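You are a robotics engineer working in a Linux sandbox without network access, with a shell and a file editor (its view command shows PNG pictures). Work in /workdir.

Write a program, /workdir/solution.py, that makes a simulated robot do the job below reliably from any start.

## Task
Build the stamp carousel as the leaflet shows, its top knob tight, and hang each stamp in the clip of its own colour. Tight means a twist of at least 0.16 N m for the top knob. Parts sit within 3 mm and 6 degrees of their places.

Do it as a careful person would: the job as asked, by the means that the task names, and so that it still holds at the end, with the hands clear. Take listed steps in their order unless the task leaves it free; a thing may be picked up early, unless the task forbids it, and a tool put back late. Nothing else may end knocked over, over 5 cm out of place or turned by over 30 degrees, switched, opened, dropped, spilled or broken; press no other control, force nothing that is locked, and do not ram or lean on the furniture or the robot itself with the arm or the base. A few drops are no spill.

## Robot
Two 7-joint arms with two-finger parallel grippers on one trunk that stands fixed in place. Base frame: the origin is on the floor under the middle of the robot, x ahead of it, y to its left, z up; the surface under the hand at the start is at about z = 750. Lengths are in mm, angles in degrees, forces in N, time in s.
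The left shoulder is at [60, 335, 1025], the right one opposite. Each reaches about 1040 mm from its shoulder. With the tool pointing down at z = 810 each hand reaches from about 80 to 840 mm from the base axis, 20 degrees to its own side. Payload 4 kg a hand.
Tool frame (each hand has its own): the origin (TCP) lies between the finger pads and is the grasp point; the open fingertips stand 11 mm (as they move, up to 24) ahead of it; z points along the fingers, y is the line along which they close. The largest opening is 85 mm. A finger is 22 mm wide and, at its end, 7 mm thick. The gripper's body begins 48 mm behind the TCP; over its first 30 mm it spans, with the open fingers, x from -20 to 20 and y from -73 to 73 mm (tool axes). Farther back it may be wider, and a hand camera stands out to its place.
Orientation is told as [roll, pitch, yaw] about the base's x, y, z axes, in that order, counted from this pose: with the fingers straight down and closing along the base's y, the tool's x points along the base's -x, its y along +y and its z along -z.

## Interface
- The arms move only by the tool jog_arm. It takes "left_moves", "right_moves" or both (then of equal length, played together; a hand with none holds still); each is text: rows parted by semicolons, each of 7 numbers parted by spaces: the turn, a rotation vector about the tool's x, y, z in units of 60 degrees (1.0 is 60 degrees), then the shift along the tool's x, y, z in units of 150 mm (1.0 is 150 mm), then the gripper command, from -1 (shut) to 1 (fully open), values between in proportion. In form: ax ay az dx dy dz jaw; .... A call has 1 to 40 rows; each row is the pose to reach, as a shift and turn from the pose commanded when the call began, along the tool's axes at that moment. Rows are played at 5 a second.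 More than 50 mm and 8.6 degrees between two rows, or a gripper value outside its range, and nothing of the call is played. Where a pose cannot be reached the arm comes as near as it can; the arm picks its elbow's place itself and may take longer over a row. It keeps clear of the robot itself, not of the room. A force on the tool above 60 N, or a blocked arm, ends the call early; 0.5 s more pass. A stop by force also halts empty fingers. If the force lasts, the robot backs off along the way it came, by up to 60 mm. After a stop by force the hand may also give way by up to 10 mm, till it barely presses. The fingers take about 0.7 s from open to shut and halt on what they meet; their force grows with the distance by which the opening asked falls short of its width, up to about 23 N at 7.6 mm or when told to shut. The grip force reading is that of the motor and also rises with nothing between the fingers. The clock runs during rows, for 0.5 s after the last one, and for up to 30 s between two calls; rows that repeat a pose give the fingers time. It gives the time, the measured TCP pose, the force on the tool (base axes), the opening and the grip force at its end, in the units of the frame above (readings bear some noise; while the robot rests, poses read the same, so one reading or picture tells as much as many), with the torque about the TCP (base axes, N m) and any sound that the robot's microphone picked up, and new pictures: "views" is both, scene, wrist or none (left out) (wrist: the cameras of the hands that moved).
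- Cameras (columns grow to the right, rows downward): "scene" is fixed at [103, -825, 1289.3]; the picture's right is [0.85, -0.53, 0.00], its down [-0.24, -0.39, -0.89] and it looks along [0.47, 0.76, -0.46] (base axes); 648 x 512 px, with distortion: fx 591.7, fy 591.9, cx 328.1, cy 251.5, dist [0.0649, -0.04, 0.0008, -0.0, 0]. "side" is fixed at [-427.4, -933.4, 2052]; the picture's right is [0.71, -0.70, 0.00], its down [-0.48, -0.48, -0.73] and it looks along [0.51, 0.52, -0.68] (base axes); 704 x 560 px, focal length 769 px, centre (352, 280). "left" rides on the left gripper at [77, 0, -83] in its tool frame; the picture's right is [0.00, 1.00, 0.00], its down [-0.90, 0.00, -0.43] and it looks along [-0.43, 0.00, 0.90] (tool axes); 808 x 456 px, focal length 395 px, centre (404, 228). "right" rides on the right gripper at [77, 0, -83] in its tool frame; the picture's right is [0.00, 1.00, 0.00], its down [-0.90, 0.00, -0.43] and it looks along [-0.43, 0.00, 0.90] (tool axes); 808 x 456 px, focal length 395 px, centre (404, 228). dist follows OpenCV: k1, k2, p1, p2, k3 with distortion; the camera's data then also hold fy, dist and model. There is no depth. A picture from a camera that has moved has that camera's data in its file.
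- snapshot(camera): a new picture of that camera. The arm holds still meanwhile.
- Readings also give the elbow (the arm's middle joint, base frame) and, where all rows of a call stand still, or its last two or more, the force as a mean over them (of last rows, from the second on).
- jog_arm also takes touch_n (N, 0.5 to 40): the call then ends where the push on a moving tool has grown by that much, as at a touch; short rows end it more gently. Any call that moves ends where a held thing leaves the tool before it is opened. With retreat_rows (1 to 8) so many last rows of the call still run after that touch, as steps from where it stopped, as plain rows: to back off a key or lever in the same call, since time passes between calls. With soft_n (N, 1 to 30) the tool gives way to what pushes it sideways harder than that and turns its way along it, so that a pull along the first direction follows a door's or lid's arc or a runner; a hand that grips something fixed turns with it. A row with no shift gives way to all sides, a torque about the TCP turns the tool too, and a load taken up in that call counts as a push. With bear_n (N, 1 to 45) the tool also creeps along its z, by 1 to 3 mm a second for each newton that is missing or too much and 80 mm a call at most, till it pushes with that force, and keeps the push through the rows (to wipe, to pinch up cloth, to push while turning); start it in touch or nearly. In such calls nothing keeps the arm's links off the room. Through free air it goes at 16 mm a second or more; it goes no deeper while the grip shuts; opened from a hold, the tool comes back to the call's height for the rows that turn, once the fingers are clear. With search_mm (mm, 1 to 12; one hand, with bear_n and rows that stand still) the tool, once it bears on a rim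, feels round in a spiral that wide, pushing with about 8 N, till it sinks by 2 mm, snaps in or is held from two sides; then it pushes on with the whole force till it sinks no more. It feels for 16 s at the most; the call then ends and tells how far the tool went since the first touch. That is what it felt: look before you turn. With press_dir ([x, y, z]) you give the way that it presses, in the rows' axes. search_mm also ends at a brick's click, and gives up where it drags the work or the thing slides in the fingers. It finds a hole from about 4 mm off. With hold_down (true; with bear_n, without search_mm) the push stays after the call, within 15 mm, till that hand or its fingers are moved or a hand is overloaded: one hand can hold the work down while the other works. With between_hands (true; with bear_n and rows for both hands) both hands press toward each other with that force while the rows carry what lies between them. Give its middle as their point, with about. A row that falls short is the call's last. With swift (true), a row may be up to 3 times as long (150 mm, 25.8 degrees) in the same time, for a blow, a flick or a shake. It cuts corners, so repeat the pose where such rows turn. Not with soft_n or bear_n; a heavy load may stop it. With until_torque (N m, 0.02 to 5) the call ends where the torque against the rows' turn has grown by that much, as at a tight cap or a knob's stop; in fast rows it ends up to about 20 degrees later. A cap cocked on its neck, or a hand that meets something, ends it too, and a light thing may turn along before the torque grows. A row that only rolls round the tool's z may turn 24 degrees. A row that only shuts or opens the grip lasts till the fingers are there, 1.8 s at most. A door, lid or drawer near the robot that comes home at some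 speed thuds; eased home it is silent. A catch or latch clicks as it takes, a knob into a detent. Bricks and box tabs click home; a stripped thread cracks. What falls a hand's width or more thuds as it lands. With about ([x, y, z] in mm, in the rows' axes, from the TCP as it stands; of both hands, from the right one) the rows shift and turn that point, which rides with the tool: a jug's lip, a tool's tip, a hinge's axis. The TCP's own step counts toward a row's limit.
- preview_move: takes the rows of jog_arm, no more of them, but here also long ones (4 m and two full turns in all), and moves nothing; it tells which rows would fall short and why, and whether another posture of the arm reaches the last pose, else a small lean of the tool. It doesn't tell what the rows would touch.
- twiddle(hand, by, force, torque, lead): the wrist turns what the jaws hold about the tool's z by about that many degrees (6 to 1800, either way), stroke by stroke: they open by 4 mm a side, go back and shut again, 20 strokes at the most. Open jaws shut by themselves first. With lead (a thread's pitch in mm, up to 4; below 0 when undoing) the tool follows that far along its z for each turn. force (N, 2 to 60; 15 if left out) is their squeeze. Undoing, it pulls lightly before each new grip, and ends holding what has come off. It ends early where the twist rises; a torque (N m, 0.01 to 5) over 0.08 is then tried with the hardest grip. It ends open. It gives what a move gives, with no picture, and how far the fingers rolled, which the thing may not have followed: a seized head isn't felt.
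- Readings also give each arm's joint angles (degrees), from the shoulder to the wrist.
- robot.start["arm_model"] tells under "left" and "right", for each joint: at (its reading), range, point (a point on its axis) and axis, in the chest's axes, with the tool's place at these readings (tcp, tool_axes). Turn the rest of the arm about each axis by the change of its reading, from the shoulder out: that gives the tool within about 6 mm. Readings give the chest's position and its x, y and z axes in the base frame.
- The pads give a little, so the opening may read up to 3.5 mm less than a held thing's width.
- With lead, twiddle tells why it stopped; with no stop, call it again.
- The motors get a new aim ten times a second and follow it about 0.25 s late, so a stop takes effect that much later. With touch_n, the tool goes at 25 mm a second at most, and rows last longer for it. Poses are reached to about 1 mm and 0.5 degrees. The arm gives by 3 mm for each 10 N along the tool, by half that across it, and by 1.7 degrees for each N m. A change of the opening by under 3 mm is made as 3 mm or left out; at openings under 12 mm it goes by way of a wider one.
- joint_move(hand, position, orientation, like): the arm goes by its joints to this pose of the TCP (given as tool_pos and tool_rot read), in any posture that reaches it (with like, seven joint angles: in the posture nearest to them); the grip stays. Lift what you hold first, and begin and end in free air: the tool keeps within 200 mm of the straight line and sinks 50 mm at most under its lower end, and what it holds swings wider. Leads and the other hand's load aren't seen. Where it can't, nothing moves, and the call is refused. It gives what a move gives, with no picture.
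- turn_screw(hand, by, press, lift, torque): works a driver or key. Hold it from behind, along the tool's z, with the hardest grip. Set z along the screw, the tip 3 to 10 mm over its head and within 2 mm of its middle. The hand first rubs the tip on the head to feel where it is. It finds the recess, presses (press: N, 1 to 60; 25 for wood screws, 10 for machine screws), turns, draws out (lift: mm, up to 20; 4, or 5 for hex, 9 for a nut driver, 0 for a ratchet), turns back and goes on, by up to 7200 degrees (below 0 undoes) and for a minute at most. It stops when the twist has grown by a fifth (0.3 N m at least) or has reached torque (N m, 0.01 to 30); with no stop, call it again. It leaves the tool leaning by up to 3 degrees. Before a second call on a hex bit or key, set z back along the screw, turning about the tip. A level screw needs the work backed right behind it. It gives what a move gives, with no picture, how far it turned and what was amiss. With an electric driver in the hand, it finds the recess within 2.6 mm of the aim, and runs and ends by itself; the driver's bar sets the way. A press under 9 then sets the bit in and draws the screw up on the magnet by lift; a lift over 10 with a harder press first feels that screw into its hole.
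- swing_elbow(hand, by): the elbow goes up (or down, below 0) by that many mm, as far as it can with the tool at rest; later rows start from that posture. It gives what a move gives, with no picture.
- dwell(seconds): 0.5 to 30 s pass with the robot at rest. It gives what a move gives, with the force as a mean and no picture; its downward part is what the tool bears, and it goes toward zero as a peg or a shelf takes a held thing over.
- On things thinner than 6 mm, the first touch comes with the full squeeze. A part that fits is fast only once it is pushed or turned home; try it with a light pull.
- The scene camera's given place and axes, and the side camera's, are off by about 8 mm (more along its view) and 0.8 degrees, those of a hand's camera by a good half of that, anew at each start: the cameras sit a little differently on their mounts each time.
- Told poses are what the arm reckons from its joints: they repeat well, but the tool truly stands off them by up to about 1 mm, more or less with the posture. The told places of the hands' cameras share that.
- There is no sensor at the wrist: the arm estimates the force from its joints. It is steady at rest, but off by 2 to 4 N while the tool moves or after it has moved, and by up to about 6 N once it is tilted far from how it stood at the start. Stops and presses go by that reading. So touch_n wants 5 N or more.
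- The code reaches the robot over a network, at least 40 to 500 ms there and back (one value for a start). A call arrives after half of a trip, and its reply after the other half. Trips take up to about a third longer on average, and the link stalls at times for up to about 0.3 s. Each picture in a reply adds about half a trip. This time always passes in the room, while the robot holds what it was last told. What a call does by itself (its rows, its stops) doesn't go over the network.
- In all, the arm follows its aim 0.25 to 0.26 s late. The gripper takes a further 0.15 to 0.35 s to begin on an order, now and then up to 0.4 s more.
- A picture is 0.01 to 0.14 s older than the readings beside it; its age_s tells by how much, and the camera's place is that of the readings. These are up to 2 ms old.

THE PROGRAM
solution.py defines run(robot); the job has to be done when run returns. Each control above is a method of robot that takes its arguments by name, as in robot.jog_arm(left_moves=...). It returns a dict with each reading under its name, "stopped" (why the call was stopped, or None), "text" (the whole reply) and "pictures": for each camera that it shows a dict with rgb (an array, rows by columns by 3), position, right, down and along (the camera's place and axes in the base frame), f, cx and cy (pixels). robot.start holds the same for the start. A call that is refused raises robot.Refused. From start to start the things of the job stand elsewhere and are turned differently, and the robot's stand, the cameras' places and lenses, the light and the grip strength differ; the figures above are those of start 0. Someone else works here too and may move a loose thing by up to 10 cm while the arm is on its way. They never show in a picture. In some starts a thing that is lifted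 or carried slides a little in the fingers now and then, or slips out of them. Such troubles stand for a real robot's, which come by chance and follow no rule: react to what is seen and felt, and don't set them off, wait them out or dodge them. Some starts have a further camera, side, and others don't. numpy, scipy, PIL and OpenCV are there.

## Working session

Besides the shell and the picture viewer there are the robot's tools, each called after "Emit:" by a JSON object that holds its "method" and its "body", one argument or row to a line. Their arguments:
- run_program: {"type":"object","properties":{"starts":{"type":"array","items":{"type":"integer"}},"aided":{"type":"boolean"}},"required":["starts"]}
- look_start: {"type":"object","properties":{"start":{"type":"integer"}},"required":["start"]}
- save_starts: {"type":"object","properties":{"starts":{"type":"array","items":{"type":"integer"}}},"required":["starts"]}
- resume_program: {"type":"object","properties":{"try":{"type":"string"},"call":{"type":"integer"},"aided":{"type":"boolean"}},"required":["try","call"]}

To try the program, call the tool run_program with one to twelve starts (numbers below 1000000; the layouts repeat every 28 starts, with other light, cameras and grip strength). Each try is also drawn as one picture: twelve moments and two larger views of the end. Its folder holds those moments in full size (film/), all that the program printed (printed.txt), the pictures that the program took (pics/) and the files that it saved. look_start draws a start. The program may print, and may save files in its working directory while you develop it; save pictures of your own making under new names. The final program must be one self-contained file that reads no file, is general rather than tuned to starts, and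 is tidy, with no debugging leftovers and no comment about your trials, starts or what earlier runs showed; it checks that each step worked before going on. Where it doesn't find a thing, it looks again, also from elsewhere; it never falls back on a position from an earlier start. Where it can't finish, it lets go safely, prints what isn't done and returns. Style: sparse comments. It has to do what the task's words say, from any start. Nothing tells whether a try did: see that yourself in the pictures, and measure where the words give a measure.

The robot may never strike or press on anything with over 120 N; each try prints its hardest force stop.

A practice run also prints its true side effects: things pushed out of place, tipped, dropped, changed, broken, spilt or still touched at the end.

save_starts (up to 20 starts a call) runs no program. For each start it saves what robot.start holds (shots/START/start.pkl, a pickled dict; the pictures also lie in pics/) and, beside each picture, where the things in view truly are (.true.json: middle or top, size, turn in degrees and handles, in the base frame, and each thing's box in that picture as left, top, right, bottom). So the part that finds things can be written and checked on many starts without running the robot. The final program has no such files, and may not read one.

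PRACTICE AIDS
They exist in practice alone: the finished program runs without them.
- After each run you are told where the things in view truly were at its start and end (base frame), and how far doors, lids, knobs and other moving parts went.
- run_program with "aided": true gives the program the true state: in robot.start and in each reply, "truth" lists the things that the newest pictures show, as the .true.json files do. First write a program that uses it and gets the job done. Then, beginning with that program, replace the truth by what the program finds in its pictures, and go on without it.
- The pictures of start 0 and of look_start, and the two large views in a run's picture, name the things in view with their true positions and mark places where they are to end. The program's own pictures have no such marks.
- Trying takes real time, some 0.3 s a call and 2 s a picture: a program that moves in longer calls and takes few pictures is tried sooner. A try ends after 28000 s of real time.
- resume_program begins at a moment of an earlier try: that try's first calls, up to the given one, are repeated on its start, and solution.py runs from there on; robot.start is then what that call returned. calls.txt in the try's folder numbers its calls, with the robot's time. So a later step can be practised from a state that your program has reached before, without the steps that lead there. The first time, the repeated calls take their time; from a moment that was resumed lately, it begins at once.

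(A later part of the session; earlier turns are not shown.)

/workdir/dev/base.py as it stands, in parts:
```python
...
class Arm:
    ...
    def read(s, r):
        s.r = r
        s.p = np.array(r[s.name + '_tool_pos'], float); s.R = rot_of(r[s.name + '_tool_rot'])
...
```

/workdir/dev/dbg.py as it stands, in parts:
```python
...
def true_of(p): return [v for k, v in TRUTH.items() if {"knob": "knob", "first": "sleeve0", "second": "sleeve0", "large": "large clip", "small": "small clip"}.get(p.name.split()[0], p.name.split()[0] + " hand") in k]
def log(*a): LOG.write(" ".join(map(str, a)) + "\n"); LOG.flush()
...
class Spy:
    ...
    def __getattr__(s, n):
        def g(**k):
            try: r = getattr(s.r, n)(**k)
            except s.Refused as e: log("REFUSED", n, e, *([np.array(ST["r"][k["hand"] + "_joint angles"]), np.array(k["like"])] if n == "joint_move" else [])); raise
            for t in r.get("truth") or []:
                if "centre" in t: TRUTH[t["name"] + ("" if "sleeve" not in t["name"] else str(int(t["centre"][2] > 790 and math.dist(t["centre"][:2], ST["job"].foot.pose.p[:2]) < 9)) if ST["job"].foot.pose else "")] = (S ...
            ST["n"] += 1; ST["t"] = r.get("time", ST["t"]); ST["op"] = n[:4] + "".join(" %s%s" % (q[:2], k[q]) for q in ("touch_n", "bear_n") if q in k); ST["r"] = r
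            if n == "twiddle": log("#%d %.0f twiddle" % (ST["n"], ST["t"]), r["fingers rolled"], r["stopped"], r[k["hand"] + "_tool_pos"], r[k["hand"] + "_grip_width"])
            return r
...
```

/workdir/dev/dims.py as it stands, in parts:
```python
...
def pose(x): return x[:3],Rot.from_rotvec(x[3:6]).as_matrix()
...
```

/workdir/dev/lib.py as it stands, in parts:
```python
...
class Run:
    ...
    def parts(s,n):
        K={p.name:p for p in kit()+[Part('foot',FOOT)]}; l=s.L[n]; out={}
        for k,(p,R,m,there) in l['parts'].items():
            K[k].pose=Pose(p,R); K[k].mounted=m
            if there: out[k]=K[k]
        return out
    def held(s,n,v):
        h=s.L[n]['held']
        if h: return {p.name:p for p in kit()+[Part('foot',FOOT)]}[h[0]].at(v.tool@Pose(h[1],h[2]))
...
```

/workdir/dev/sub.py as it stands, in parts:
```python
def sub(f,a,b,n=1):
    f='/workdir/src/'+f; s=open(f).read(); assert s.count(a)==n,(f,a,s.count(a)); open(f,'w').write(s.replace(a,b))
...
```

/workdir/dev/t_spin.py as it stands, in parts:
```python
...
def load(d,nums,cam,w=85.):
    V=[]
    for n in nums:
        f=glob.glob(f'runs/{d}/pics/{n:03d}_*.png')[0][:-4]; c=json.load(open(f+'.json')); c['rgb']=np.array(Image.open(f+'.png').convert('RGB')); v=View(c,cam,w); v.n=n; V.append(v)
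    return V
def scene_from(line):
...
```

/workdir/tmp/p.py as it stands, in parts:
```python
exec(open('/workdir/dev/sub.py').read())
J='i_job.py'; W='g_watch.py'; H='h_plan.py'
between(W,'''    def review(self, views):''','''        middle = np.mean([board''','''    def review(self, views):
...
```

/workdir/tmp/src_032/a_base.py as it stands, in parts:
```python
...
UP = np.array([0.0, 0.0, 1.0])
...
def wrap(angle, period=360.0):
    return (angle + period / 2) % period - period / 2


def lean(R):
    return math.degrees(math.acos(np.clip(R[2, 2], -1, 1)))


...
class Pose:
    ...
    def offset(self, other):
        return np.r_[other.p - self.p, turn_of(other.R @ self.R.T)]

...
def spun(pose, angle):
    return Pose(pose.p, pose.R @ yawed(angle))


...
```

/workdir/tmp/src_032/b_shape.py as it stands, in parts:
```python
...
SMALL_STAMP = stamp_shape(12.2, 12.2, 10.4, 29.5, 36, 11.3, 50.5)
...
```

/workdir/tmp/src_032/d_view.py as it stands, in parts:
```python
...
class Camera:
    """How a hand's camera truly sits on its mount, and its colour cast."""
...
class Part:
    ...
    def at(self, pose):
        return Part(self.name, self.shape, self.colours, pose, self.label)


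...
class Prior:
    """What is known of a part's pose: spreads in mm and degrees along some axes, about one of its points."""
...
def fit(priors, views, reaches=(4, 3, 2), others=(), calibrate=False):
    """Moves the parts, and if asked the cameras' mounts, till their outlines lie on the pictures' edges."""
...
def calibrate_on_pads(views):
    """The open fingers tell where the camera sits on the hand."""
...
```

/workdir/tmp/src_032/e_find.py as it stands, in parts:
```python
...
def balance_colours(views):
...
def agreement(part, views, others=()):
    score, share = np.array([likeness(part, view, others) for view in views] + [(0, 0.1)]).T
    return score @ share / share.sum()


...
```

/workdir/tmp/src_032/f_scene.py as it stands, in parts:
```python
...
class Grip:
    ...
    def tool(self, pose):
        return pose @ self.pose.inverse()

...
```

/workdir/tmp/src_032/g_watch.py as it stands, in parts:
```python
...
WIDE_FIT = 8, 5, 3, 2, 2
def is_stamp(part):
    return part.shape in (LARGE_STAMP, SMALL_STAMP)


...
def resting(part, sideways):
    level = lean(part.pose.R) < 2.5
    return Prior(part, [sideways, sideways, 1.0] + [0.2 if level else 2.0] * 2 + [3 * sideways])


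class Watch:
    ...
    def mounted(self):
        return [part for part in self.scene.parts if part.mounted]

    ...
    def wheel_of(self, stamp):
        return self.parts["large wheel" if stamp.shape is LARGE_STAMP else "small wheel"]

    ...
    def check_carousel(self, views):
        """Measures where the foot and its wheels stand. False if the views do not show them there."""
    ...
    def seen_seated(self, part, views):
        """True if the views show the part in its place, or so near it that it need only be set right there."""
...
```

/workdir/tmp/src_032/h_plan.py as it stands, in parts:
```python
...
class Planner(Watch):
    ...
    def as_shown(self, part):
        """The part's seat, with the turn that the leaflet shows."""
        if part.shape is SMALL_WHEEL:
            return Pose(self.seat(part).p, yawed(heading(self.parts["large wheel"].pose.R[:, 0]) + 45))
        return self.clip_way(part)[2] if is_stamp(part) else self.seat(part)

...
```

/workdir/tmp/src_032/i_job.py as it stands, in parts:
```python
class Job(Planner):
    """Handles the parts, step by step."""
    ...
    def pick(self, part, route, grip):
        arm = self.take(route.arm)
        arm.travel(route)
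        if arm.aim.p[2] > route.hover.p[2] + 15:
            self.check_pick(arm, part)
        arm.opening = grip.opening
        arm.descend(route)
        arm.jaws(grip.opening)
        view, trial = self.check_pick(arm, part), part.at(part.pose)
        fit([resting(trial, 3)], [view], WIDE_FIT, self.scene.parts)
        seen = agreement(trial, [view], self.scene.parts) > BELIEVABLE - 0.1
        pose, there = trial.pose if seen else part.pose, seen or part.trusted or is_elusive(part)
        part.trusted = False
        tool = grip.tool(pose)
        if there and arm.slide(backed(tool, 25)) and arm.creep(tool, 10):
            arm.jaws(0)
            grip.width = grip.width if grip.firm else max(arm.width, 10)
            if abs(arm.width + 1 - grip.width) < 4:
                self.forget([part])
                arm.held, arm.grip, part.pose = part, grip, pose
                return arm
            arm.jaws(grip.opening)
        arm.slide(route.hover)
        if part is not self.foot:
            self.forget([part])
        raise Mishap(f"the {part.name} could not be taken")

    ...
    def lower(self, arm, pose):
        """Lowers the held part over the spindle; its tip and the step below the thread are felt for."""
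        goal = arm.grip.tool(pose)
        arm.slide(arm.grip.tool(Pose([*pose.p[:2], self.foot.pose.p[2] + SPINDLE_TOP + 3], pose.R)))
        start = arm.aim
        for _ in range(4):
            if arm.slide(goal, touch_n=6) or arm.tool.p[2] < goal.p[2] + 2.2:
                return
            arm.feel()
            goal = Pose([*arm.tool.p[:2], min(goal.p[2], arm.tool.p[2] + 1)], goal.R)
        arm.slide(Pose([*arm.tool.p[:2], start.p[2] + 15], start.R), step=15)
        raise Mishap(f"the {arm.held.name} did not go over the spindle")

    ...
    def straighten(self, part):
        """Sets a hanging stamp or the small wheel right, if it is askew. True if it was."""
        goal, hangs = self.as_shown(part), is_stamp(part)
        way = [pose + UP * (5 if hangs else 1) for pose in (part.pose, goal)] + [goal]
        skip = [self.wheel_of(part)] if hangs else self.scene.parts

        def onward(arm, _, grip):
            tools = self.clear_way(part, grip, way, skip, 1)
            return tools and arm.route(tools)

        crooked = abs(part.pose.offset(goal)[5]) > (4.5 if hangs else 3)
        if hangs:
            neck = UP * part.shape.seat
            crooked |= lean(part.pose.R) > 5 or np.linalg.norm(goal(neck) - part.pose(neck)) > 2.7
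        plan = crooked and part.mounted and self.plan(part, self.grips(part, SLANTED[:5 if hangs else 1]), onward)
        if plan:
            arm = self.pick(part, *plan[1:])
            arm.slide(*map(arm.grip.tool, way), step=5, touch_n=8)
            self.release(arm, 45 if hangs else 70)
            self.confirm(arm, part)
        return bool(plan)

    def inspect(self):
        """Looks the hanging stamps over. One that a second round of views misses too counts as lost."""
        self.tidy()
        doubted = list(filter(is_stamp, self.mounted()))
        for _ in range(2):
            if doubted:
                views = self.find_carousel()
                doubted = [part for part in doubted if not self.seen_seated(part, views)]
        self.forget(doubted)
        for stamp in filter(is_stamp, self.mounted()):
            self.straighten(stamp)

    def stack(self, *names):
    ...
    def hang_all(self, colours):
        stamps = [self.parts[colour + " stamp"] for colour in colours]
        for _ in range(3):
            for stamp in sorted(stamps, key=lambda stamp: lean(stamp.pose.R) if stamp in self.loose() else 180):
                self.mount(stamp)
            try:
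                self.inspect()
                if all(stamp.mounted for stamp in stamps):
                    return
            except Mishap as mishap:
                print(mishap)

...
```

View /workdir/tmp/a.png

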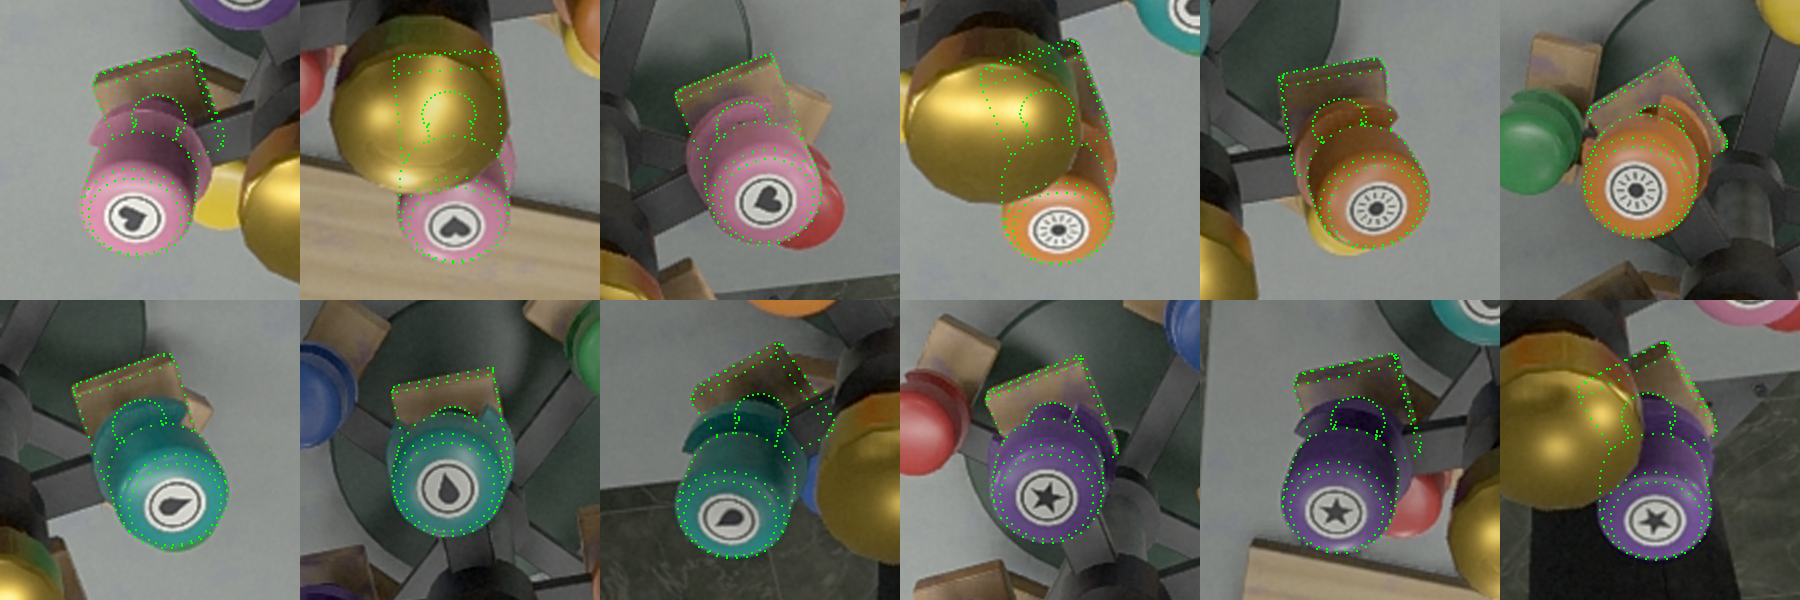

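```bash
cd /workdir; export OMP_NUM_THREADS=1 OPENBLAS_NUM_THREADS=1; cat > tmp/q.py <<'E'
exec(open('/workdir/dev/t_spin.py').read().split("if __name__")[0])
W=scene_from('236|476 -1|476 -1 794|476 -2 828 -114|450 -60 814 -26 535 -28 814 67 502 57 814 159 418 24 814 -111|476 -2 863|476 -1 897 -68|492 -39 887 -158 513 14 887 23 461 36 887 23 438 -17 887 -68|476 -1 921')
cam=Camera(); V=load('032_start236',[420,422,424],cam); calibrate_on_pads(V); balance_colours(V)
fit([Prior(p,[.5,.5,.5,.3,.3,.5]) for p in W.scene.parts],V,WIDE_FIT,W.scene.parts,calibrate=True)
W.check_carousel(V); p=W.parts['pink stamp']; W.seen_seated(p,V)
v,v2=load('032_start236',[427,434],cam,34.6)
print('hand turned',v.tool.offset(v2.tool))
t=p.at(p.pose); fit([resting(t,3)],[v],WIDE_FIT,W.scene.parts); print('refit',p.pose.offset(t.pose),agreement(t,[v],W.scene.parts))
t=p.at(p.pose); fit([Prior(t,[3,3,1,.1,.1,.1])],[v],WIDE_FIT,W.scene.parts); print('refit',p.pose.offset(t.pose),agreement(t,[v],W.scene.parts))
E
python tmp/q.py
```

```text
hand turned [ 0.67 -2.8  -0.21  2.76  0.48  5.88]
refit [-0.12 -0.3   1.06 -1.11 -0.06 -3.84] 0.6090993753407099
refit [ 0.03  0.52  0.93 -0.    0.   -0.  ] 0.5926389991345233
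```

```bash
cd /workdir; export OMP_NUM_THREADS=1 OPENBLAS_NUM_THREADS=1; cat > tmp/e.py <<'E'
exec(open('dev/sub.py').read())
sub('i_job.py','''        fit([resting(trial, 3)], [view], WIDE_FIT, self.scene.parts)
        seen =''','''        # From straight above, a hanging stamp does not show how it is turned.
        hangs = part.mounted and is_stamp(part)
        fit([Prior(trial, [3, 3, 1, 0.1, 0.1, 0.1]) if hangs else resting(trial, 3)], [view], WIDE_FIT, self.scene.parts)
        seen =''')
sub('i_job.py','''        """Looks the hanging stamps over. One that a second round of views misses too counts as lost."""
''','''        """Looks the hanging stamps over; one that two rounds of views miss counts as lost. False if any was set right."""
''')
sub('i_job.py','''        for stamp in filter(is_stamp, self.mounted()):
            self.straighten(stamp)
''','''        return not [stamp for stamp in filter(is_stamp, self.mounted()) if self.straighten(stamp)]
''')
sub('i_job.py','''        for _ in range(3):
            for stamp in sorted(stamps''','''        for _ in range(4):
            for stamp in sorted(stamps''')
sub('i_job.py','''                self.inspect()
                if all(stamp.mounted for stamp in stamps):
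''','''                if self.inspect() and all(stamp.mounted for stamp in stamps):
''')
sub('i_job.py','(4.5 if hangs else 3)','(4 if hangs else 3)')
sub('../dev/dbg.py','(ST["n"], t["centre"], t.get("tilt"))','(ST["n"], t["centre"], t.get("tilt"), t.get("yaw"))')
E
python tmp/e.py; cat > dev/inj3.py <<'E'


_R3 = np.random.default_rng(int(time.time()))
def _hang(self, arm, _f=Job.hang):
    a = _R3.choice([-9, -6, 6, 9, 0, 0]); log("INJ spin", arm.held.name, a); arm.grip.pose = spun(arm.grip.pose, a); arm.held.pose = arm.tool @ arm.grip.pose
    return _f(self, arm)
Job.hang = _hang
def _str(self, part, _f=Job.straighten):
    goal = self.as_shown(part); neck = UP * getattr(part.shape, "seat", 0); per = 90 if part.shape is SMALL_STAMP else 180
    t, w = true_of(part), true_of(self.wheel_of(part) if is_stamp(part) else self.parts["large wheel"])
    log("   STR", part.name, "spin %.1f lean %.1f off %.1f" % (-part.pose.offset(goal)[5], lean(part.pose.R), np.linalg.norm(goal(neck) - part.pose(neck))),
        "| true spin %.0f tilt %s" % (wrap(t[0][3] - w[0][3], 90), t[0][2]) if t and w else "")
    r = _f(self, part)
    if r: log("   STR done")
    return r
Job.straighten = _str
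E
awk 'length>130' src/*.py; python dev/dry.py 19 | cut -c1-100; dev/build.sh dev/dbg.py dev/inj3.py
```

```text
19 13s calls 259 [490.  48.] [490.  48.] [] | red s/l L88 t45 c0, firss/l t0 c0, largw/l t0 c0, red 
```

Emit:
{"method": "run_program", "body": {
  "starts": [70,72,74,78],
  "aided": true
}}

```text
start 70: the program ran to its end; ended at 1284 s after 567 calls; force stops 0; side effects: none; picture: runs/033_start70/film.png
truly, at the start (base frame, mm): carousel foot middle [599.0, -104.0, 834.0], turned 144.0 degrees; spindle sleeve middle [384.0, 67.0, 784.0], turned 126.0 degrees; large clip wheel middle [598.0, 233.0, 766.0], turned -170.0 degrees; red handled stamp middle [458.0, 80.0, 788.0], turned 78.0 degrees; yellow handled stamp middle [471.0, 194.0, 788.0], turned -95.0 degrees; green handled stamp middle [627.0, 7.0, 762.0], turned -172.0 degrees; blue handled stamp middle [354.0, 295.0, 762.0], turned -172.0 degrees; spindle sleeve middle [516.0, -367.0, 784.0], turned 34.0 degrees; small clip wheel middle [643.0, -412.0, 766.0], turned 96.0 degrees; pink handled stamp middle [558.0, -283.0, 783.0], turned 138.0 degrees; orange handled stamp middle [351.0, -451.0, 775.0], turned -42.0 degrees; teal handled stamp middle [429.0, -351.0, 783.0], turned 6.0 degrees; purple handled stamp middle [427.0, -408.0, 783.0], turned -2.0 degrees; top knob middle [390.0, -244.0, 772.0], turned 52.0 degrees; large stamp board middle [512.0, 150.0, 754.0], turned -89.0 degrees; small stamp board middle [509.0, -345.0, 754.0], turned -89.0 degrees
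truly, at the end (base frame, mm): carousel foot middle [412.0, -61.0, 834.0], turned 139.0 degrees; spindle sleeve middle [412.0, -61.0, 794.0], turned -105.0 degrees; large clip wheel middle [412.0, -61.0, 828.0], turned 155.0 degrees; red handled stamp middle [354.0, -34.0, 814.0], turned -115.0 degrees; yellow handled stamp middle [385.0, -119.0, 814.0], turned -22.0 degrees; green handled stamp middle [470.0, -89.0, 814.0], turned 62.0 degrees; blue handled stamp middle [440.0, -3.0, 814.0], turned 154.0 degrees; spindle sleeve middle [412.0, -61.0, 863.0], turned 163.0 degrees; small clip wheel middle [413.0, -61.0, 897.0], turned -160.0 degrees; pink handled stamp middle [375.0, -75.0, 887.0], turned -72.0 degrees; orange handled stamp middle [427.0, -100.0, 887.0], turned 115.0 degrees; teal handled stamp middle [451.0, -47.0, 887.0], turned 20.0 degrees; purple handled stamp middle [398.0, -21.0, 887.0], turned 22.0 degrees; top knob middle [412.0, -61.0, 921.0], turned -42.0 degrees; small stamp board middle [509.0, -345.0, 754.0], turned -89.0 degrees; large stamp board middle [512.0, 150.0, 754.0], turned -89.0 degrees
The carousel is built and all stamps hang.

start 72: the program ran to its end; ended at 1185 s after 552 calls; force stops 0; side effects: none; picture: runs/033_start72/film.png
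truly, at the start (base frame, mm): carousel foot middle [516.0, 13.0, 834.0], turned 110.0 degrees; spindle sleeve middle [656.0, 144.0, 776.0], turned -142.0 degrees; large clip wheel middle [621.0, 346.0, 766.0], turned -162.0 degrees; red handled stamp middle [644.0, 231.0, 788.0], turned -172.0 degrees; yellow handled stamp middle [516.0, 175.0, 786.0], turned -101.0 degrees; green handled stamp middle [336.0, 227.0, 762.0], turned -58.0 degrees; blue handled stamp middle [407.0, 179.0, 788.0], turned 97.0 degrees; spindle sleeve middle [419.0, -196.0, 784.0], turned -108.0 degrees; small clip wheel middle [591.0, -228.0, 766.0], turned -86.0 degrees; pink handled stamp middle [676.0, -147.0, 762.0], turned 85.0 degrees; orange handled stamp middle [440.0, -148.0, 783.0], turned -10.0 degrees; teal handled stamp middle [331.0, -298.0, 762.0], turned -11.0 degrees; purple handled stamp middle [378.0, -242.0, 783.0], turned 32.0 degrees; top knob middle [411.0, -389.0, 764.0], turned 41.0 degrees; small stamp board middle [506.0, -244.0, 754.0], turned -88.0 degrees; large stamp board middle [509.0, 292.0, 754.0], turned -86.0 degrees
truly, at the end (base frame, mm): carousel foot middle [516.0, 13.0, 834.0], turned 108.0 degrees; spindle sleeve middle [516.0, 13.0, 794.0], turned -173.0 degrees; large clip wheel middle [516.0, 13.0, 828.0], turned 153.0 degrees; red handled stamp middle [459.0, 42.0, 814.0], turned -117.0 degrees; yellow handled stamp middle [487.0, -44.0, 814.0], turned -24.0 degrees; green handled stamp middle [573.0, -16.0, 814.0], turned 66.0 degrees; blue handled stamp middle [545.0, 70.0, 814.0], turned 149.0 degrees; spindle sleeve middle [516.0, 12.0, 863.0], turned -37.0 degrees; small clip wheel middle [516.0, 13.0, 897.0], turned -161.0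 degrees; pink handled stamp middle [478.0, 0.0, 887.0], turned 112.0 degrees; orange handled stamp middle [529.0, -25.0, 887.0], turned -163.0 degrees; teal handled stamp middle [554.0, 26.0, 887.0], turned -162.0 degrees; purple handled stamp middle [502.0, 51.0, 887.0], turned 19.0 degrees; top knob middle [516.0, 13.0, 921.0], turned -82.0 degrees; large stamp board middle [509.0, 292.0, 754.0], turned -86.0 degrees; small stamp board middle [506.0, -244.0, 754.0], turned -88.0 degrees
The carousel is built and all stamps hang.

start 74: the program ran to its end; ended at 1380 s after 596 calls; force stops 0; side effects: none; picture: runs/033_start74/film.png
truly, at the start (base frame, mm): carousel foot middle [495.0, -40.0, 834.0], turned -4.0 degrees; spindle sleeve middle [530.0, 92.0, 776.0], turned -51.0 degrees; large clip wheel middle [553.0, 329.0, 766.0], turned -118.0 degrees; red handled stamp middle [273.0, 319.0, 784.0], turned 16.0 degrees; yellow handled stamp middle [320.0, 261.0, 788.0], turned 170.0 degrees; green handled stamp middle [243.0, 171.0, 762.0], turned -115.0 degrees; blue handled stamp middle [426.0, 93.0, 780.0], turned -170.0 degrees; spindle sleeve middle [370.0, -296.0, 784.0], turned -49.0 degrees; small clip wheel middle [556.0, -360.0, 766.0], turned -174.0 degrees; pink handled stamp middle [412.0, -297.0, 783.0], turned -102.0 degrees; orange handled stamp middle [275.0, -233.0, 762.0], turned -104.0 degrees; teal handled stamp middle [339.0, -372.0, 783.0], turned -84.0 degrees; purple handled stamp middle [479.0, -208.0, 783.0], turned 42.0 degrees; top knob middle [309.0, -290.0, 772.0], turned -16.0 degrees; large stamp board middle [426.0, 233.0, 754.0], turned -90.0 degrees; small stamp board middle [441.0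, -300.0, 754.0], turned -97.0 degrees
truly, at the end (base frame, mm): carousel foot middle [495.0, -40.0, 834.0], turned -4.0 degrees; spindle sleeve middle [495.0, -40.0, 794.0], turned 143.0 degrees; large clip wheel middle [495.0, -40.0, 828.0], turned 95.0 degrees; red handled stamp middle [489.0, 23.0, 814.0], turned -175.0 degrees; yellow handled stamp middle [431.0, -46.0, 814.0], turned -84.0 degrees; green handled stamp middle [501.0, -104.0, 814.0], turned 5.0 degrees; blue handled stamp middle [559.0, -35.0, 814.0], turned 95.0 degrees; spindle sleeve middle [495.0, -40.0, 863.0], turned -91.0 degrees; small clip wheel middle [495.0, -40.0, 897.0], turned 142.0 degrees; pink handled stamp middle [463.0, -15.0, 887.0], turned -129.0 degrees; orange handled stamp middle [470.0, -72.0, 887.0], turned -41.0 degrees; teal handled stamp middle [527.0, -65.0, 887.0], turned -38.0 degrees; purple handled stamp middle [521.0, -9.0, 887.0], turned 55.0 degrees; top knob middle [495.0, -40.0, 921.0], turned -123.0 degrees; small stamp board middle [441.0, -300.0, 754.0], turned -97.0 degrees; large stamp board middle [426.0, 233.0, 754.0], turned -90.0 degrees
the way for the orange stamp has changed
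The carousel is built and all stamps hang.

start 78: the program ran to its end; ended at 1601 s after 710 calls; force stops 0; side effects: none; picture: runs/033_start78/film.png
truly, at the start (base frame, mm): carousel foot middle [483.0, 0.0, 834.0], turned -91.0 degrees; spindle sleeve middle [446.0, 122.0, 784.0], turned 161.0 degrees; large clip wheel middle [535.0, 338.0, 766.0], turned -16.0 degrees; red handled stamp middle [411.0, 180.0, 788.0], turned -105.0 degrees; yellow handled stamp middle [341.0, 367.0, 762.0], turned 29.0 degrees; green handled stamp middle [336.0, 196.0, 788.0], turned -93.0 degrees; blue handled stamp middle [642.0, 164.0, 762.0], turned 65.0 degrees; spindle sleeve middle [394.0, -401.0, 784.0], turned -28.0 degrees; small clip wheel middle [598.0, -300.0, 765.0], turned 78.0 degrees; pink handled stamp middle [396.0, -227.0, 783.0], turned 98.0 degrees; orange handled stamp middle [330.0, -412.0, 783.0], turned -76.0 degrees; teal handled stamp middle [456.0, -191.0, 775.0], turned -123.0 degrees; purple handled stamp middle [284.0, -263.0, 762.0], turned -11.0 degrees; top knob middle [344.0, -204.0, 764.0], turned 44.0 degrees; small stamp board middle [451.0, -330.0, 754.0], turned -91.0 degrees; large stamp board middle [459.0, 222.0, 754.0], turned -85.0 degrees
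truly, at the end (base frame, mm): carousel foot middle [483.0, 0.0, 834.0], turned -91.0 degrees; spindle sleeve middle [483.0, 0.0, 794.0], turned -68.0 degrees; large clip wheel middle [483.0, 0.0, 828.0], turned -157.0 degrees; red handled stamp middle [423.0, -25.0, 814.0], turned -66.0 degrees; yellow handled stamp middle [507.0, -59.0, 814.0], turned 25.0 degrees; green handled stamp middle [542.0, 24.0, 814.0], turned 110.0 degrees; blue handled stamp middle [458.0, 59.0, 814.0], turned -160.0 degrees; spindle sleeve middle [483.0, 0.0, 863.0], turned 111.0 degrees; small clip wheel middle [483.0, 0.0, 897.0], turned -116.0 degrees; pink handled stamp middle [465.0, -36.0, 887.0], turned -27.0 degrees; orange handled stamp middle [519.0, -18.0, 887.0], turned -24.0 degrees; teal handled stamp middle [500.0, 36.0, 887.0], turned 64.0 degrees; purple handled stamp middle [446.0, 18.0, 887.0], turned -115.0 degrees; top knob middle [483.0, 0.0, 921.0], turned -109.0 degrees; small stamp board middle [451.0, -330.0, 754.0], turned -91.0 degrees; large stamp board middle [459.0, 222.0, 754.0], turned -85.0 degrees
the green stamp slipped out of the fingers
the yellow stamp is no longer where it was
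the teal stamp slipped out of the fingers
the purple stamp slipped out of the fingers
The carousel is built and all stamps hang.
```

```bash
cd /workdir; for s in 70 72 74 78; do echo == $s; grep -h "STR\|INJ\|== inspect" runs/033_start$s/log.txt | sed 's/ stamp//; s/   STR//; s/cpu.*//; s/| true//' | cut -c1-70 | awk '/done/{printf " ***"; next} {printf "\n%s",$0}' | grep -v "^$" | awk '/\*\*\*|INJ|inspect/{print; next} {n=split($0,a," "); if (a[3]>3||a[3]<-3||a[5]>3||a[9]>3||a[9]<-3||a[11]>1) print}'; done
```

```text
== 70
INJ spin yellow -9
INJ spin red -9
INJ spin green 0
INJ spin blue 9
== inspect 
 yellow spin 9.6 lean 3.3 off 0.6  spin 9 tilt 3 ***
 red spin 10.2 lean 2.8 off 1.0  spin 10 tilt 2 ***
 green spin -0.5 lean 2.7 off 0.3  spin -1 tilt 2
 blue spin -9.2 lean 2.9 off 0.3  spin -10 tilt 1 ***
== inspect 
 red spin 0.0 lean 2.2 off 0.8  spin 0 tilt 2
 blue spin 1.1 lean 2.9 off 0.4  spin 1 tilt 3
 small wheel spin 0.1 lean 0.3 off 0.5  spin -45 tilt 0
INJ spin pink 6
INJ spin orange 0
INJ spin purple -6
INJ spin teal 0
== inspect 
 pink spin -11.2 lean 0.4 off 0.4  spin -12 tilt 0 ***
 purple spin 9.9 lean 0.8 off 0.4  spin 11 tilt 0 ***
== inspect 
 yellow spin 4.7 lean 0.4 off 1.1  spin 4 tilt 0 ***
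 blue spin 4.6 lean 0.2 off 0.2  spin 5 tilt 1 ***
 orange spin 2.5 lean 1.7 off 0.4  spin 2 tilt 2
 pink spin 4.0 lean 2.5 off 0.7  spin 2 tilt 4 ***
 purple spin 2.1 lean 1.6 off 1.0  spin 3 tilt 7
== inspect 
 orange spin 3.5 lean 1.8 off 0.4  spin 3 tilt 2
 teal spin -0.9 lean 1.9 off 0.4  spin 0 tilt 2
 purple spin 2.0 lean 4.4 off 0.8  spin 3 tilt 7
 blue spin -0.6 lean 5.6 off 0.9  spin 1 tilt 5 ***
 pink spin -5.1 lean 3.0 off 0.6  spin -6 tilt 3 ***
== inspect 
 orange spin 3.5 lean 1.9 off 0.5  spin 4 tilt 2
 teal spin 0.1 lean 3.5 off 0.6  spin 0 tilt 3
 purple spin 2.3 lean 6.6 off 1.1  spin 3 tilt 6 ***
== 72
INJ spin red -6
INJ spin blue 6
INJ spin yellow -9
INJ spin green -6
== inspect 
 red spin 8.4 lean 3.0 off 0.3  spin 8 tilt 3 ***
 blue spin -7.1 lean 1.5 off 0.3  spin -8 tilt 1 ***
 yellow spin 8.7 lean 2.2 off 0.4  spin 10 tilt 2 ***
 green spin 7.0 lean 1.9 off 0.3  spin 9 tilt 1 ***
== inspect 
 green spin 2.3 lean 1.9 off 0.5  spin 2 tilt 2
 small wheel spin 1.9 lean 0.3 off 1.1  spin -43 tilt 0
INJ spin purple 9
INJ spin orange 9
INJ spin pink -9
INJ spin teal 9
== inspect 
 blue spin -3.2 lean 0.7 off 0.5  spin -3 tilt 0
 purple spin -8.9 lean 2.7 off 0.5  spin -8 tilt 3 ***
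 orange spin -11.0 lean 0.3 off 0.3  spin -12 tilt 0 ***
 pink spin 9.3 lean 2.3 off 0.5  spin 11 tilt 0 ***
 teal spin -9.8 lean 0.7 off 0.3  spin -11 tilt 0 ***
== inspect 
 blue spin -3.9 lean 0.7 off 0.3  spin -4 tilt 0
 green spin 3.5 lean 0.4 off 0.5  spin 3 tilt 0
 pink spin 3.6 lean 0.8 off 0.4  spin 3 tilt 1
 teal spin -0.9 lean 3.0 off 0.6  spin -1 tilt 3
== 74
INJ spin yellow -6
INJ spin blue 6
INJ spin red -9
INJ spin green -6
== inspect 
 yellow spin 7.4 lean 3.3 off 0.3  spin 7 tilt 3 ***
 blue spin -7.9 lean 2.3 off 0.5  spin -8 tilt 1 ***
 red spin 11.5 lean 1.4 off 0.5  spin 11 tilt 0 ***
 green spin 6.4 lean 0.7 off 0.4  spin 8 tilt 1 ***
== inspect 
 blue spin 0.3 lean 2.2 off 0.2  spin 0 tilt 2
 red spin -2.6 lean 1.7 off 0.4  spin -2 tilt 2
 small wheel spin 0.1 lean 0.1 off 0.8  spin -45 tilt 0
INJ spin teal 9
INJ spin purple 9
INJ spin pink -9
INJ spin orange 9
== inspect 
 red spin -4.8 lean 1.0 off 1.9  spin -5 tilt 1 ***
 teal spin -9.5 lean 3.7 off 0.5  spin -10 tilt 2 ***
 purple spin -11.2 lean 2.6 off 0.5  spin -11 tilt 1 ***
 pink spin 10.9 lean 2.2 off 0.5  spin 11 tilt 2 ***
 orange spin -9.0 lean 0.5 off 0.1  spin -11 tilt 0 ***
== inspect 
 green spin 4.1 lean 0.5 off 0.4  spin 4 tilt 0 ***
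 purple spin 2.9 lean 3.2 off 0.6  spin 3 tilt 3
 pink spin -0.3 lean 3.6 off 0.6  spin -1 tilt 3
 orange spin -2.4 lean 2.0 off 0.3  spin -3 tilt 2
== inspect 
 purple spin 2.6 lean 3.0 off 0.6  spin 3 tilt 3
 pink spin -0.4 lean 3.4 off 0.5  spin -1 tilt 3
 orange spin -1.7 lean 2.4 off 0.4  spin -3 tilt 2
== 78
INJ spin red -6
INJ spin green 6
INJ spin yellow -9
INJ spin blue -6
== inspect 
 red spin 8.7 lean 2.0 off 0.3  spin 9 tilt 2 ***
 green spin -9.9 lean 1.5 off 0.2  spin -11 tilt 1 ***
 yellow spin 10.8 lean 1.5 off 0.1  spin 11 tilt 0 ***
 blue spin 7.3 lean 1.4 off 0.2  spin 8 tilt 1 ***
== inspect 
 green spin -0.4 lean 1.9 off 0.4  spin 0 tilt 2
 small wheel spin -2.0 lean 0.1 off 0.9  spin 43 tilt 0
INJ spin teal 9
INJ spin pink 9
INJ spin orange -9
INJ spin purple 9
== inspect 
 blue spin 4.4 lean 0.6 off 0.8  spin 4 tilt 0 ***
 teal spin -11.0 lean 2.1 off 0.1  spin -11 tilt 0 ***
 pink spin -11.0 lean 0.5 off 0.2  spin -11 tilt 0 ***
 orange spin 10.7 lean 0.7 off 0.3  spin 11 tilt 0 ***
 purple spin -10.2 lean 3.0 off 0.5  spin -11 tilt 0 ***
== inspect 
 teal spin -4.0 lean 3.2 off 0.7  spin -4 tilt 3 ***
 orange spin 1.0 lean 3.6 off 0.7  spin 2 tilt 3
 purple spin -0.3 lean 6.2 off 1.1  spin 0 tilt 4 ***
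== inspect 
 orange spin 1.6 lean 3.2 off 0.8  spin 2 tilt 3
 purple spin -0.0 lean 3.0 off 0.7  spin 1 tilt 5
```

```bash
cd /workdir; grep -n "STR purple" runs/033_start70/log.txt | head -3; n=$(grep -n "STR pink stamp spin -11" runs/033_start70/log.txt | cut -d: -f1); sed -n "$n,+44p" runs/033_start70/log.txt | cut -c1-170; grep -h "^== pick" runs/033_start7*/log.txt | awk '$NF>860 || $(NF-1)>860' | cut -c1-90 | head -40
```

```text
595:   STR purple stamp spin 9.9 lean 0.8 off 0.4 | true spin 11 tilt 0
677:   STR purple stamp spin 2.1 lean 1.6 off 1.0 | true spin 3 tilt 7
698:   STR purple stamp spin 2.0 lean 4.4 off 0.8 | true spin 3 tilt 7
   STR pink stamp spin -11.2 lean 0.4 off 0.4 | true spin -12 tilt 0
== pick pink stamp right lean 0 tilt 0 cam 23  [373.9 -73.8 886.1]
#455 1050 r join [374.4 -73.4 965.4] miss [-0.3 -0.5 -0.5] 0.3 F[ 1 -2  2] w85.0 
#456 1052 r jog_ [374.4 -73.4 965.4] miss [ 0.  -0.1 -0.3] 0.3 F[2 0 1] w34.3 
#458 1053 r jog_ [375.1 -73.2 946.8] miss [-0.3  0.1 -0.4] 0.3 F[ 0 -2  2] w34.3 
#459 1054 r jog_ to10 [375.  -73.3 921.8] miss [ 0.1  0.3 -0.2] 0.3 F[ 0 -1  1] w34.3 
#460 1056 r jog_ [375.  -73.3 921.8] miss [0.2 0.2 0. ] 0.4 F[ 1 -2  1] w22.8 
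    moved [ 0.8  0.3  1.4  0.   0.  -0. ]
#461 1057 r jog_ to8 [374.1 -73.7 920.1] miss [-0.1  0.2  0.5] 0.3 F[1 0 3] w22.8 
#462 1059 r jog_ [374.1 -73.7 920.1] miss [-0.2  0.2  0.3] 0.1 F[ 0 -1  3] w31.5 
#463 1060 r jog_ [374.1 -73.7 965.1] miss [-0.2  0.2  0.5] 0.1 F[ 0 -2  0] w31.5 
    foot True 0.52 [411.8 -59.6 749.5] [-0.   0.   0.6] | l 0.56 yaw 154.1 lean 1.4 | s 0.64 yaw -161.2 lean 0.5
    seated pink stamp True 0.61 [374.2 -71.9 861.9] lean 1.3 yaw -71.3
   STR done
   STR orange stamp spin 1.0 lean 1.7 off 0.4 | true spin 1 tilt 1
   STR purple stamp spin 9.9 lean 0.8 off 0.4 | true spin 11 tilt 0
== pick purple stamp left lean 1 tilt 0 cam -76  [399.  -22.1 887. ]
#465 1065 r join [ 293.5 -333.9 1080. ] miss [-0.1 -0.   0.3] 0.3 F[ 1 -2  1] w31.5 
#466 1068 l join [399.9 -21.5 966.3] miss [-0.4 -0.5 -0.4] 0.2 F[0 0 2] w34.3 
#467 1069 l jog_ [399.9 -21.5 966.3] miss [-0.2 -0.1 -0.1] 0.2 F[0 0 2] w34.3 
#469 1070 l jog_ [401.  -24.6 946.7] miss [-0.2  0.1 -0.4] 0.1 F[0 2 2] w34.3 
#470 1072 l jog_ to10 [400.7 -24.8 921.7] miss [-0.3 -0.1 -0.3] 0.2 F[1 1 2] w34.3 
#471 1073 l jog_ [400.7 -24.8 921.7] miss [-0.2 -0.  -0.2] 0.2 F[1 1 2] w22.8 
    moved [ 1.4 -2.9  0.4  0.  -0.  -0. ]
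#472 1075 l jog_ to8 [399.1 -22.1 920.9] miss [-0.1  0.   0.1] 0.2 F[1 0 2] w22.8 
#473 1076 l jog_ [399.1 -22.1 920.9] miss [0.  0.1 0.1] 0.2 F[1 0 1] w31.1 
#474 1077 l jog_ [399.1 -22.1 965.9] miss [-0.2  0.2 -0.3] 0.2 F[0 1 0] w31.1 
    foot True 0.55 [412.4 -62.1 749.6] [ 0.6 -2.5  0.1] | l 0.53 yaw 153.9 lean 0.3 | s 0.65 yaw -161.1 lean 0.3
    seated purple stamp True 0.60 [400.6 -24.6 861.2] lean 0.7 yaw 111.5
   STR done
   STR teal stamp spin 0.4 lean 1.2 off 0.2 | true spin -1 tilt 1
== inspect cpu 97 wall 1390
== find_carousel cpu 97 wall 1390
#476 1081 l join [ 291.   327.8 1080. ] miss [-0.4 -0.4  0.3] 0.4 F[0 1 0] w31.1 
#477 1090 r join [395.3 -67.8 982. ] miss [0.1 0.2 0.2] 0.1 F[ 0 -3  0] w31.5 
#478 1092 r jog_ [395.3 -67.8 982. ] miss [0.2 0.1 0.3] 0.0 F[ 0 -3  0] w85.0 
#480 1097 r join [403.9 -46.3 982. ] miss [0.1 0.1 0.1] 0.2 F[ 1 -1  1] w85.0 
#482 1104 r join [430.2 -59.6 982. ] miss [ 0.3 -0.3 -0.1] 0.1 F[ 0 -1  1] w85.0 
    foot True 0.75 [411.8 -59.7 749.3] [-0.6  2.4 -0.2] | l 0.67 yaw 154.1 lean 0.4 | s 0.77 yaw -161.1 lean 0.3
    seated green stamp True 0.72 [469.8 -88.3 782.6] lean 0.5 yaw 62.5
    seated yellow stamp True 0.71 [ 383.5 -117.9  783.5] lean 0.4 yaw -21.2
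    seated red stamp True 0.77 [353.9 -31.7 783.4] lean 0.6 yaw -116.3
    seated blue stamp True 0.77 [439.9  -2.3 782.8] lean 0.2 yaw 158.7
    seated orange stamp True 0.73 [425.6 -99.  860.8] lean 1.8 yaw -158.6
    seated teal stamp True 0.73 [451.1 -47.2 860.6] lean 1.6 yaw 18.4
== pick first sleeve right lean 0 tilt 0 cam -1  [383.9  66.4 784. ]
== pick yellow stamp left lean 0 tilt 0 cam -5  [471.7 193.7 788. ]
== pick green stamp right lean 0 tilt 0 cam 61  [ 550.3 -165.8  780. ]
== pick blue stamp left lean 0 tilt 0 cam -112  [489.  207.7 788. ]
== pick red stamp left lean 3 tilt 0 cam 6  [353.  -39.6 814. ]
== pick second sleeve right lean 0 tilt 0 cam 3  [ 516.4 -366.3  784. ]
== pick pink stamp right lean 0 tilt 0 cam 23  [373.9 -73.8 886.1]
== pick purple stamp left lean 1 tilt 0 cam -76  [399.  -22.1 887. ]
== pick pink stamp left lean 2 tilt 0 cam -158  [374.5 -73.9 886.3]
== pick pink stamp left lean 3 tilt 0 cam -165  [376.5 -75.  886.1]
== pick purple stamp left lean 7 tilt 0 cam -67  [397.8 -20.6 886.3]
== pick first sleeve left lean 0 tilt 0 cam -99  [656.2 144.2 776. ]
== pick red stamp left lean 0 tilt 0 cam -82  [643.8 230.6 788. ]
== pick green stamp left lean 0 tilt 0 cam 25  [491.4 226.3 788. ]
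== pick small wheel right lean 0 tilt 0 cam 124  [ 591.7 -229.2  767. ]
== pick purple stamp left lean 3 tilt 0 cam 100  [502.3  51.1 886.1]
== pick orange stamp right lean 0 tilt 0 cam -82  [529.7 -25.  885.7]
== pick pink stamp left lean 2 tilt 0 cam -152  [478.   -0.7 887.1]
== pick teal stamp left lean 1 tilt 0 cam -170  [553.3  26.7 886.2]
== pick first sleeve left lean 0 tilt 0 cam -4  [530.2  90.6 776. ]
== pick yellow stamp left lean 0 tilt 0 cam 80  [320.4 260.3 788. ]
== pick yellow stamp left lean 3 tilt 0 cam -2  [431.3 -47.1 814. ]
== pick second sleeve right lean 0 tilt 0 cam 179  [ 370.2 -296.9  784. ]
== pick red stamp left lean 1 tilt 25 cam -90  [489.9  23.2 814. ]
== pick teal stamp right lean 4 tilt 0 cam -34  [527.2 -66.3 887.2]
== pick purple stamp right lean 3 tilt 0 cam 39  [520.9  -9.8 886.5]
== pick pink stamp right lean 2 tilt 0 cam 136  [463.5 -14.9 886.4]
== pick orange stamp right lean 0 tilt 0 cam 57  [470.5 -72.  886.6]
== pick green stamp right lean 0 tilt 25 cam 99  [ 500.8 -104.7  814. ]
== pick first sleeve left lean 0 tilt 0 cam 89  [446.2 122.3 784. ]
== pick red stamp left lean 0 tilt 0 cam -15  [411.3 180.7 788. ]
== pick green stamp left lean 0 tilt 0 cam 177  [336.7 196.6 788. ]
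== pick green stamp left lean 0 tilt 0 cam 38  [369.2 176.9 788. ]
== pick blue stamp left lean 89 tilt 90 cam -25  [643.2 164.5 762. ]
== pick green stamp left lean 2 tilt 0 cam 43  [542.4  25.  812. ]
== pick second sleeve right lean 0 tilt 0 cam -2  [ 394.3 -399.9  784. ]
== pick purple stamp right lean 91 tilt -96 cam 90 PINCH [ 478.1 -199.5  762. ]
== pick purple stamp right lean 92 tilt 58 cam -167  [ 562.9 -230.8  770. ]
== pick teal stamp left lean 2 tilt 0 cam -126  [499.8  36.9 888.5]
== pick pink stamp left lean 1 tilt 0 cam -126  [465.5 -35.6 886.4]
```

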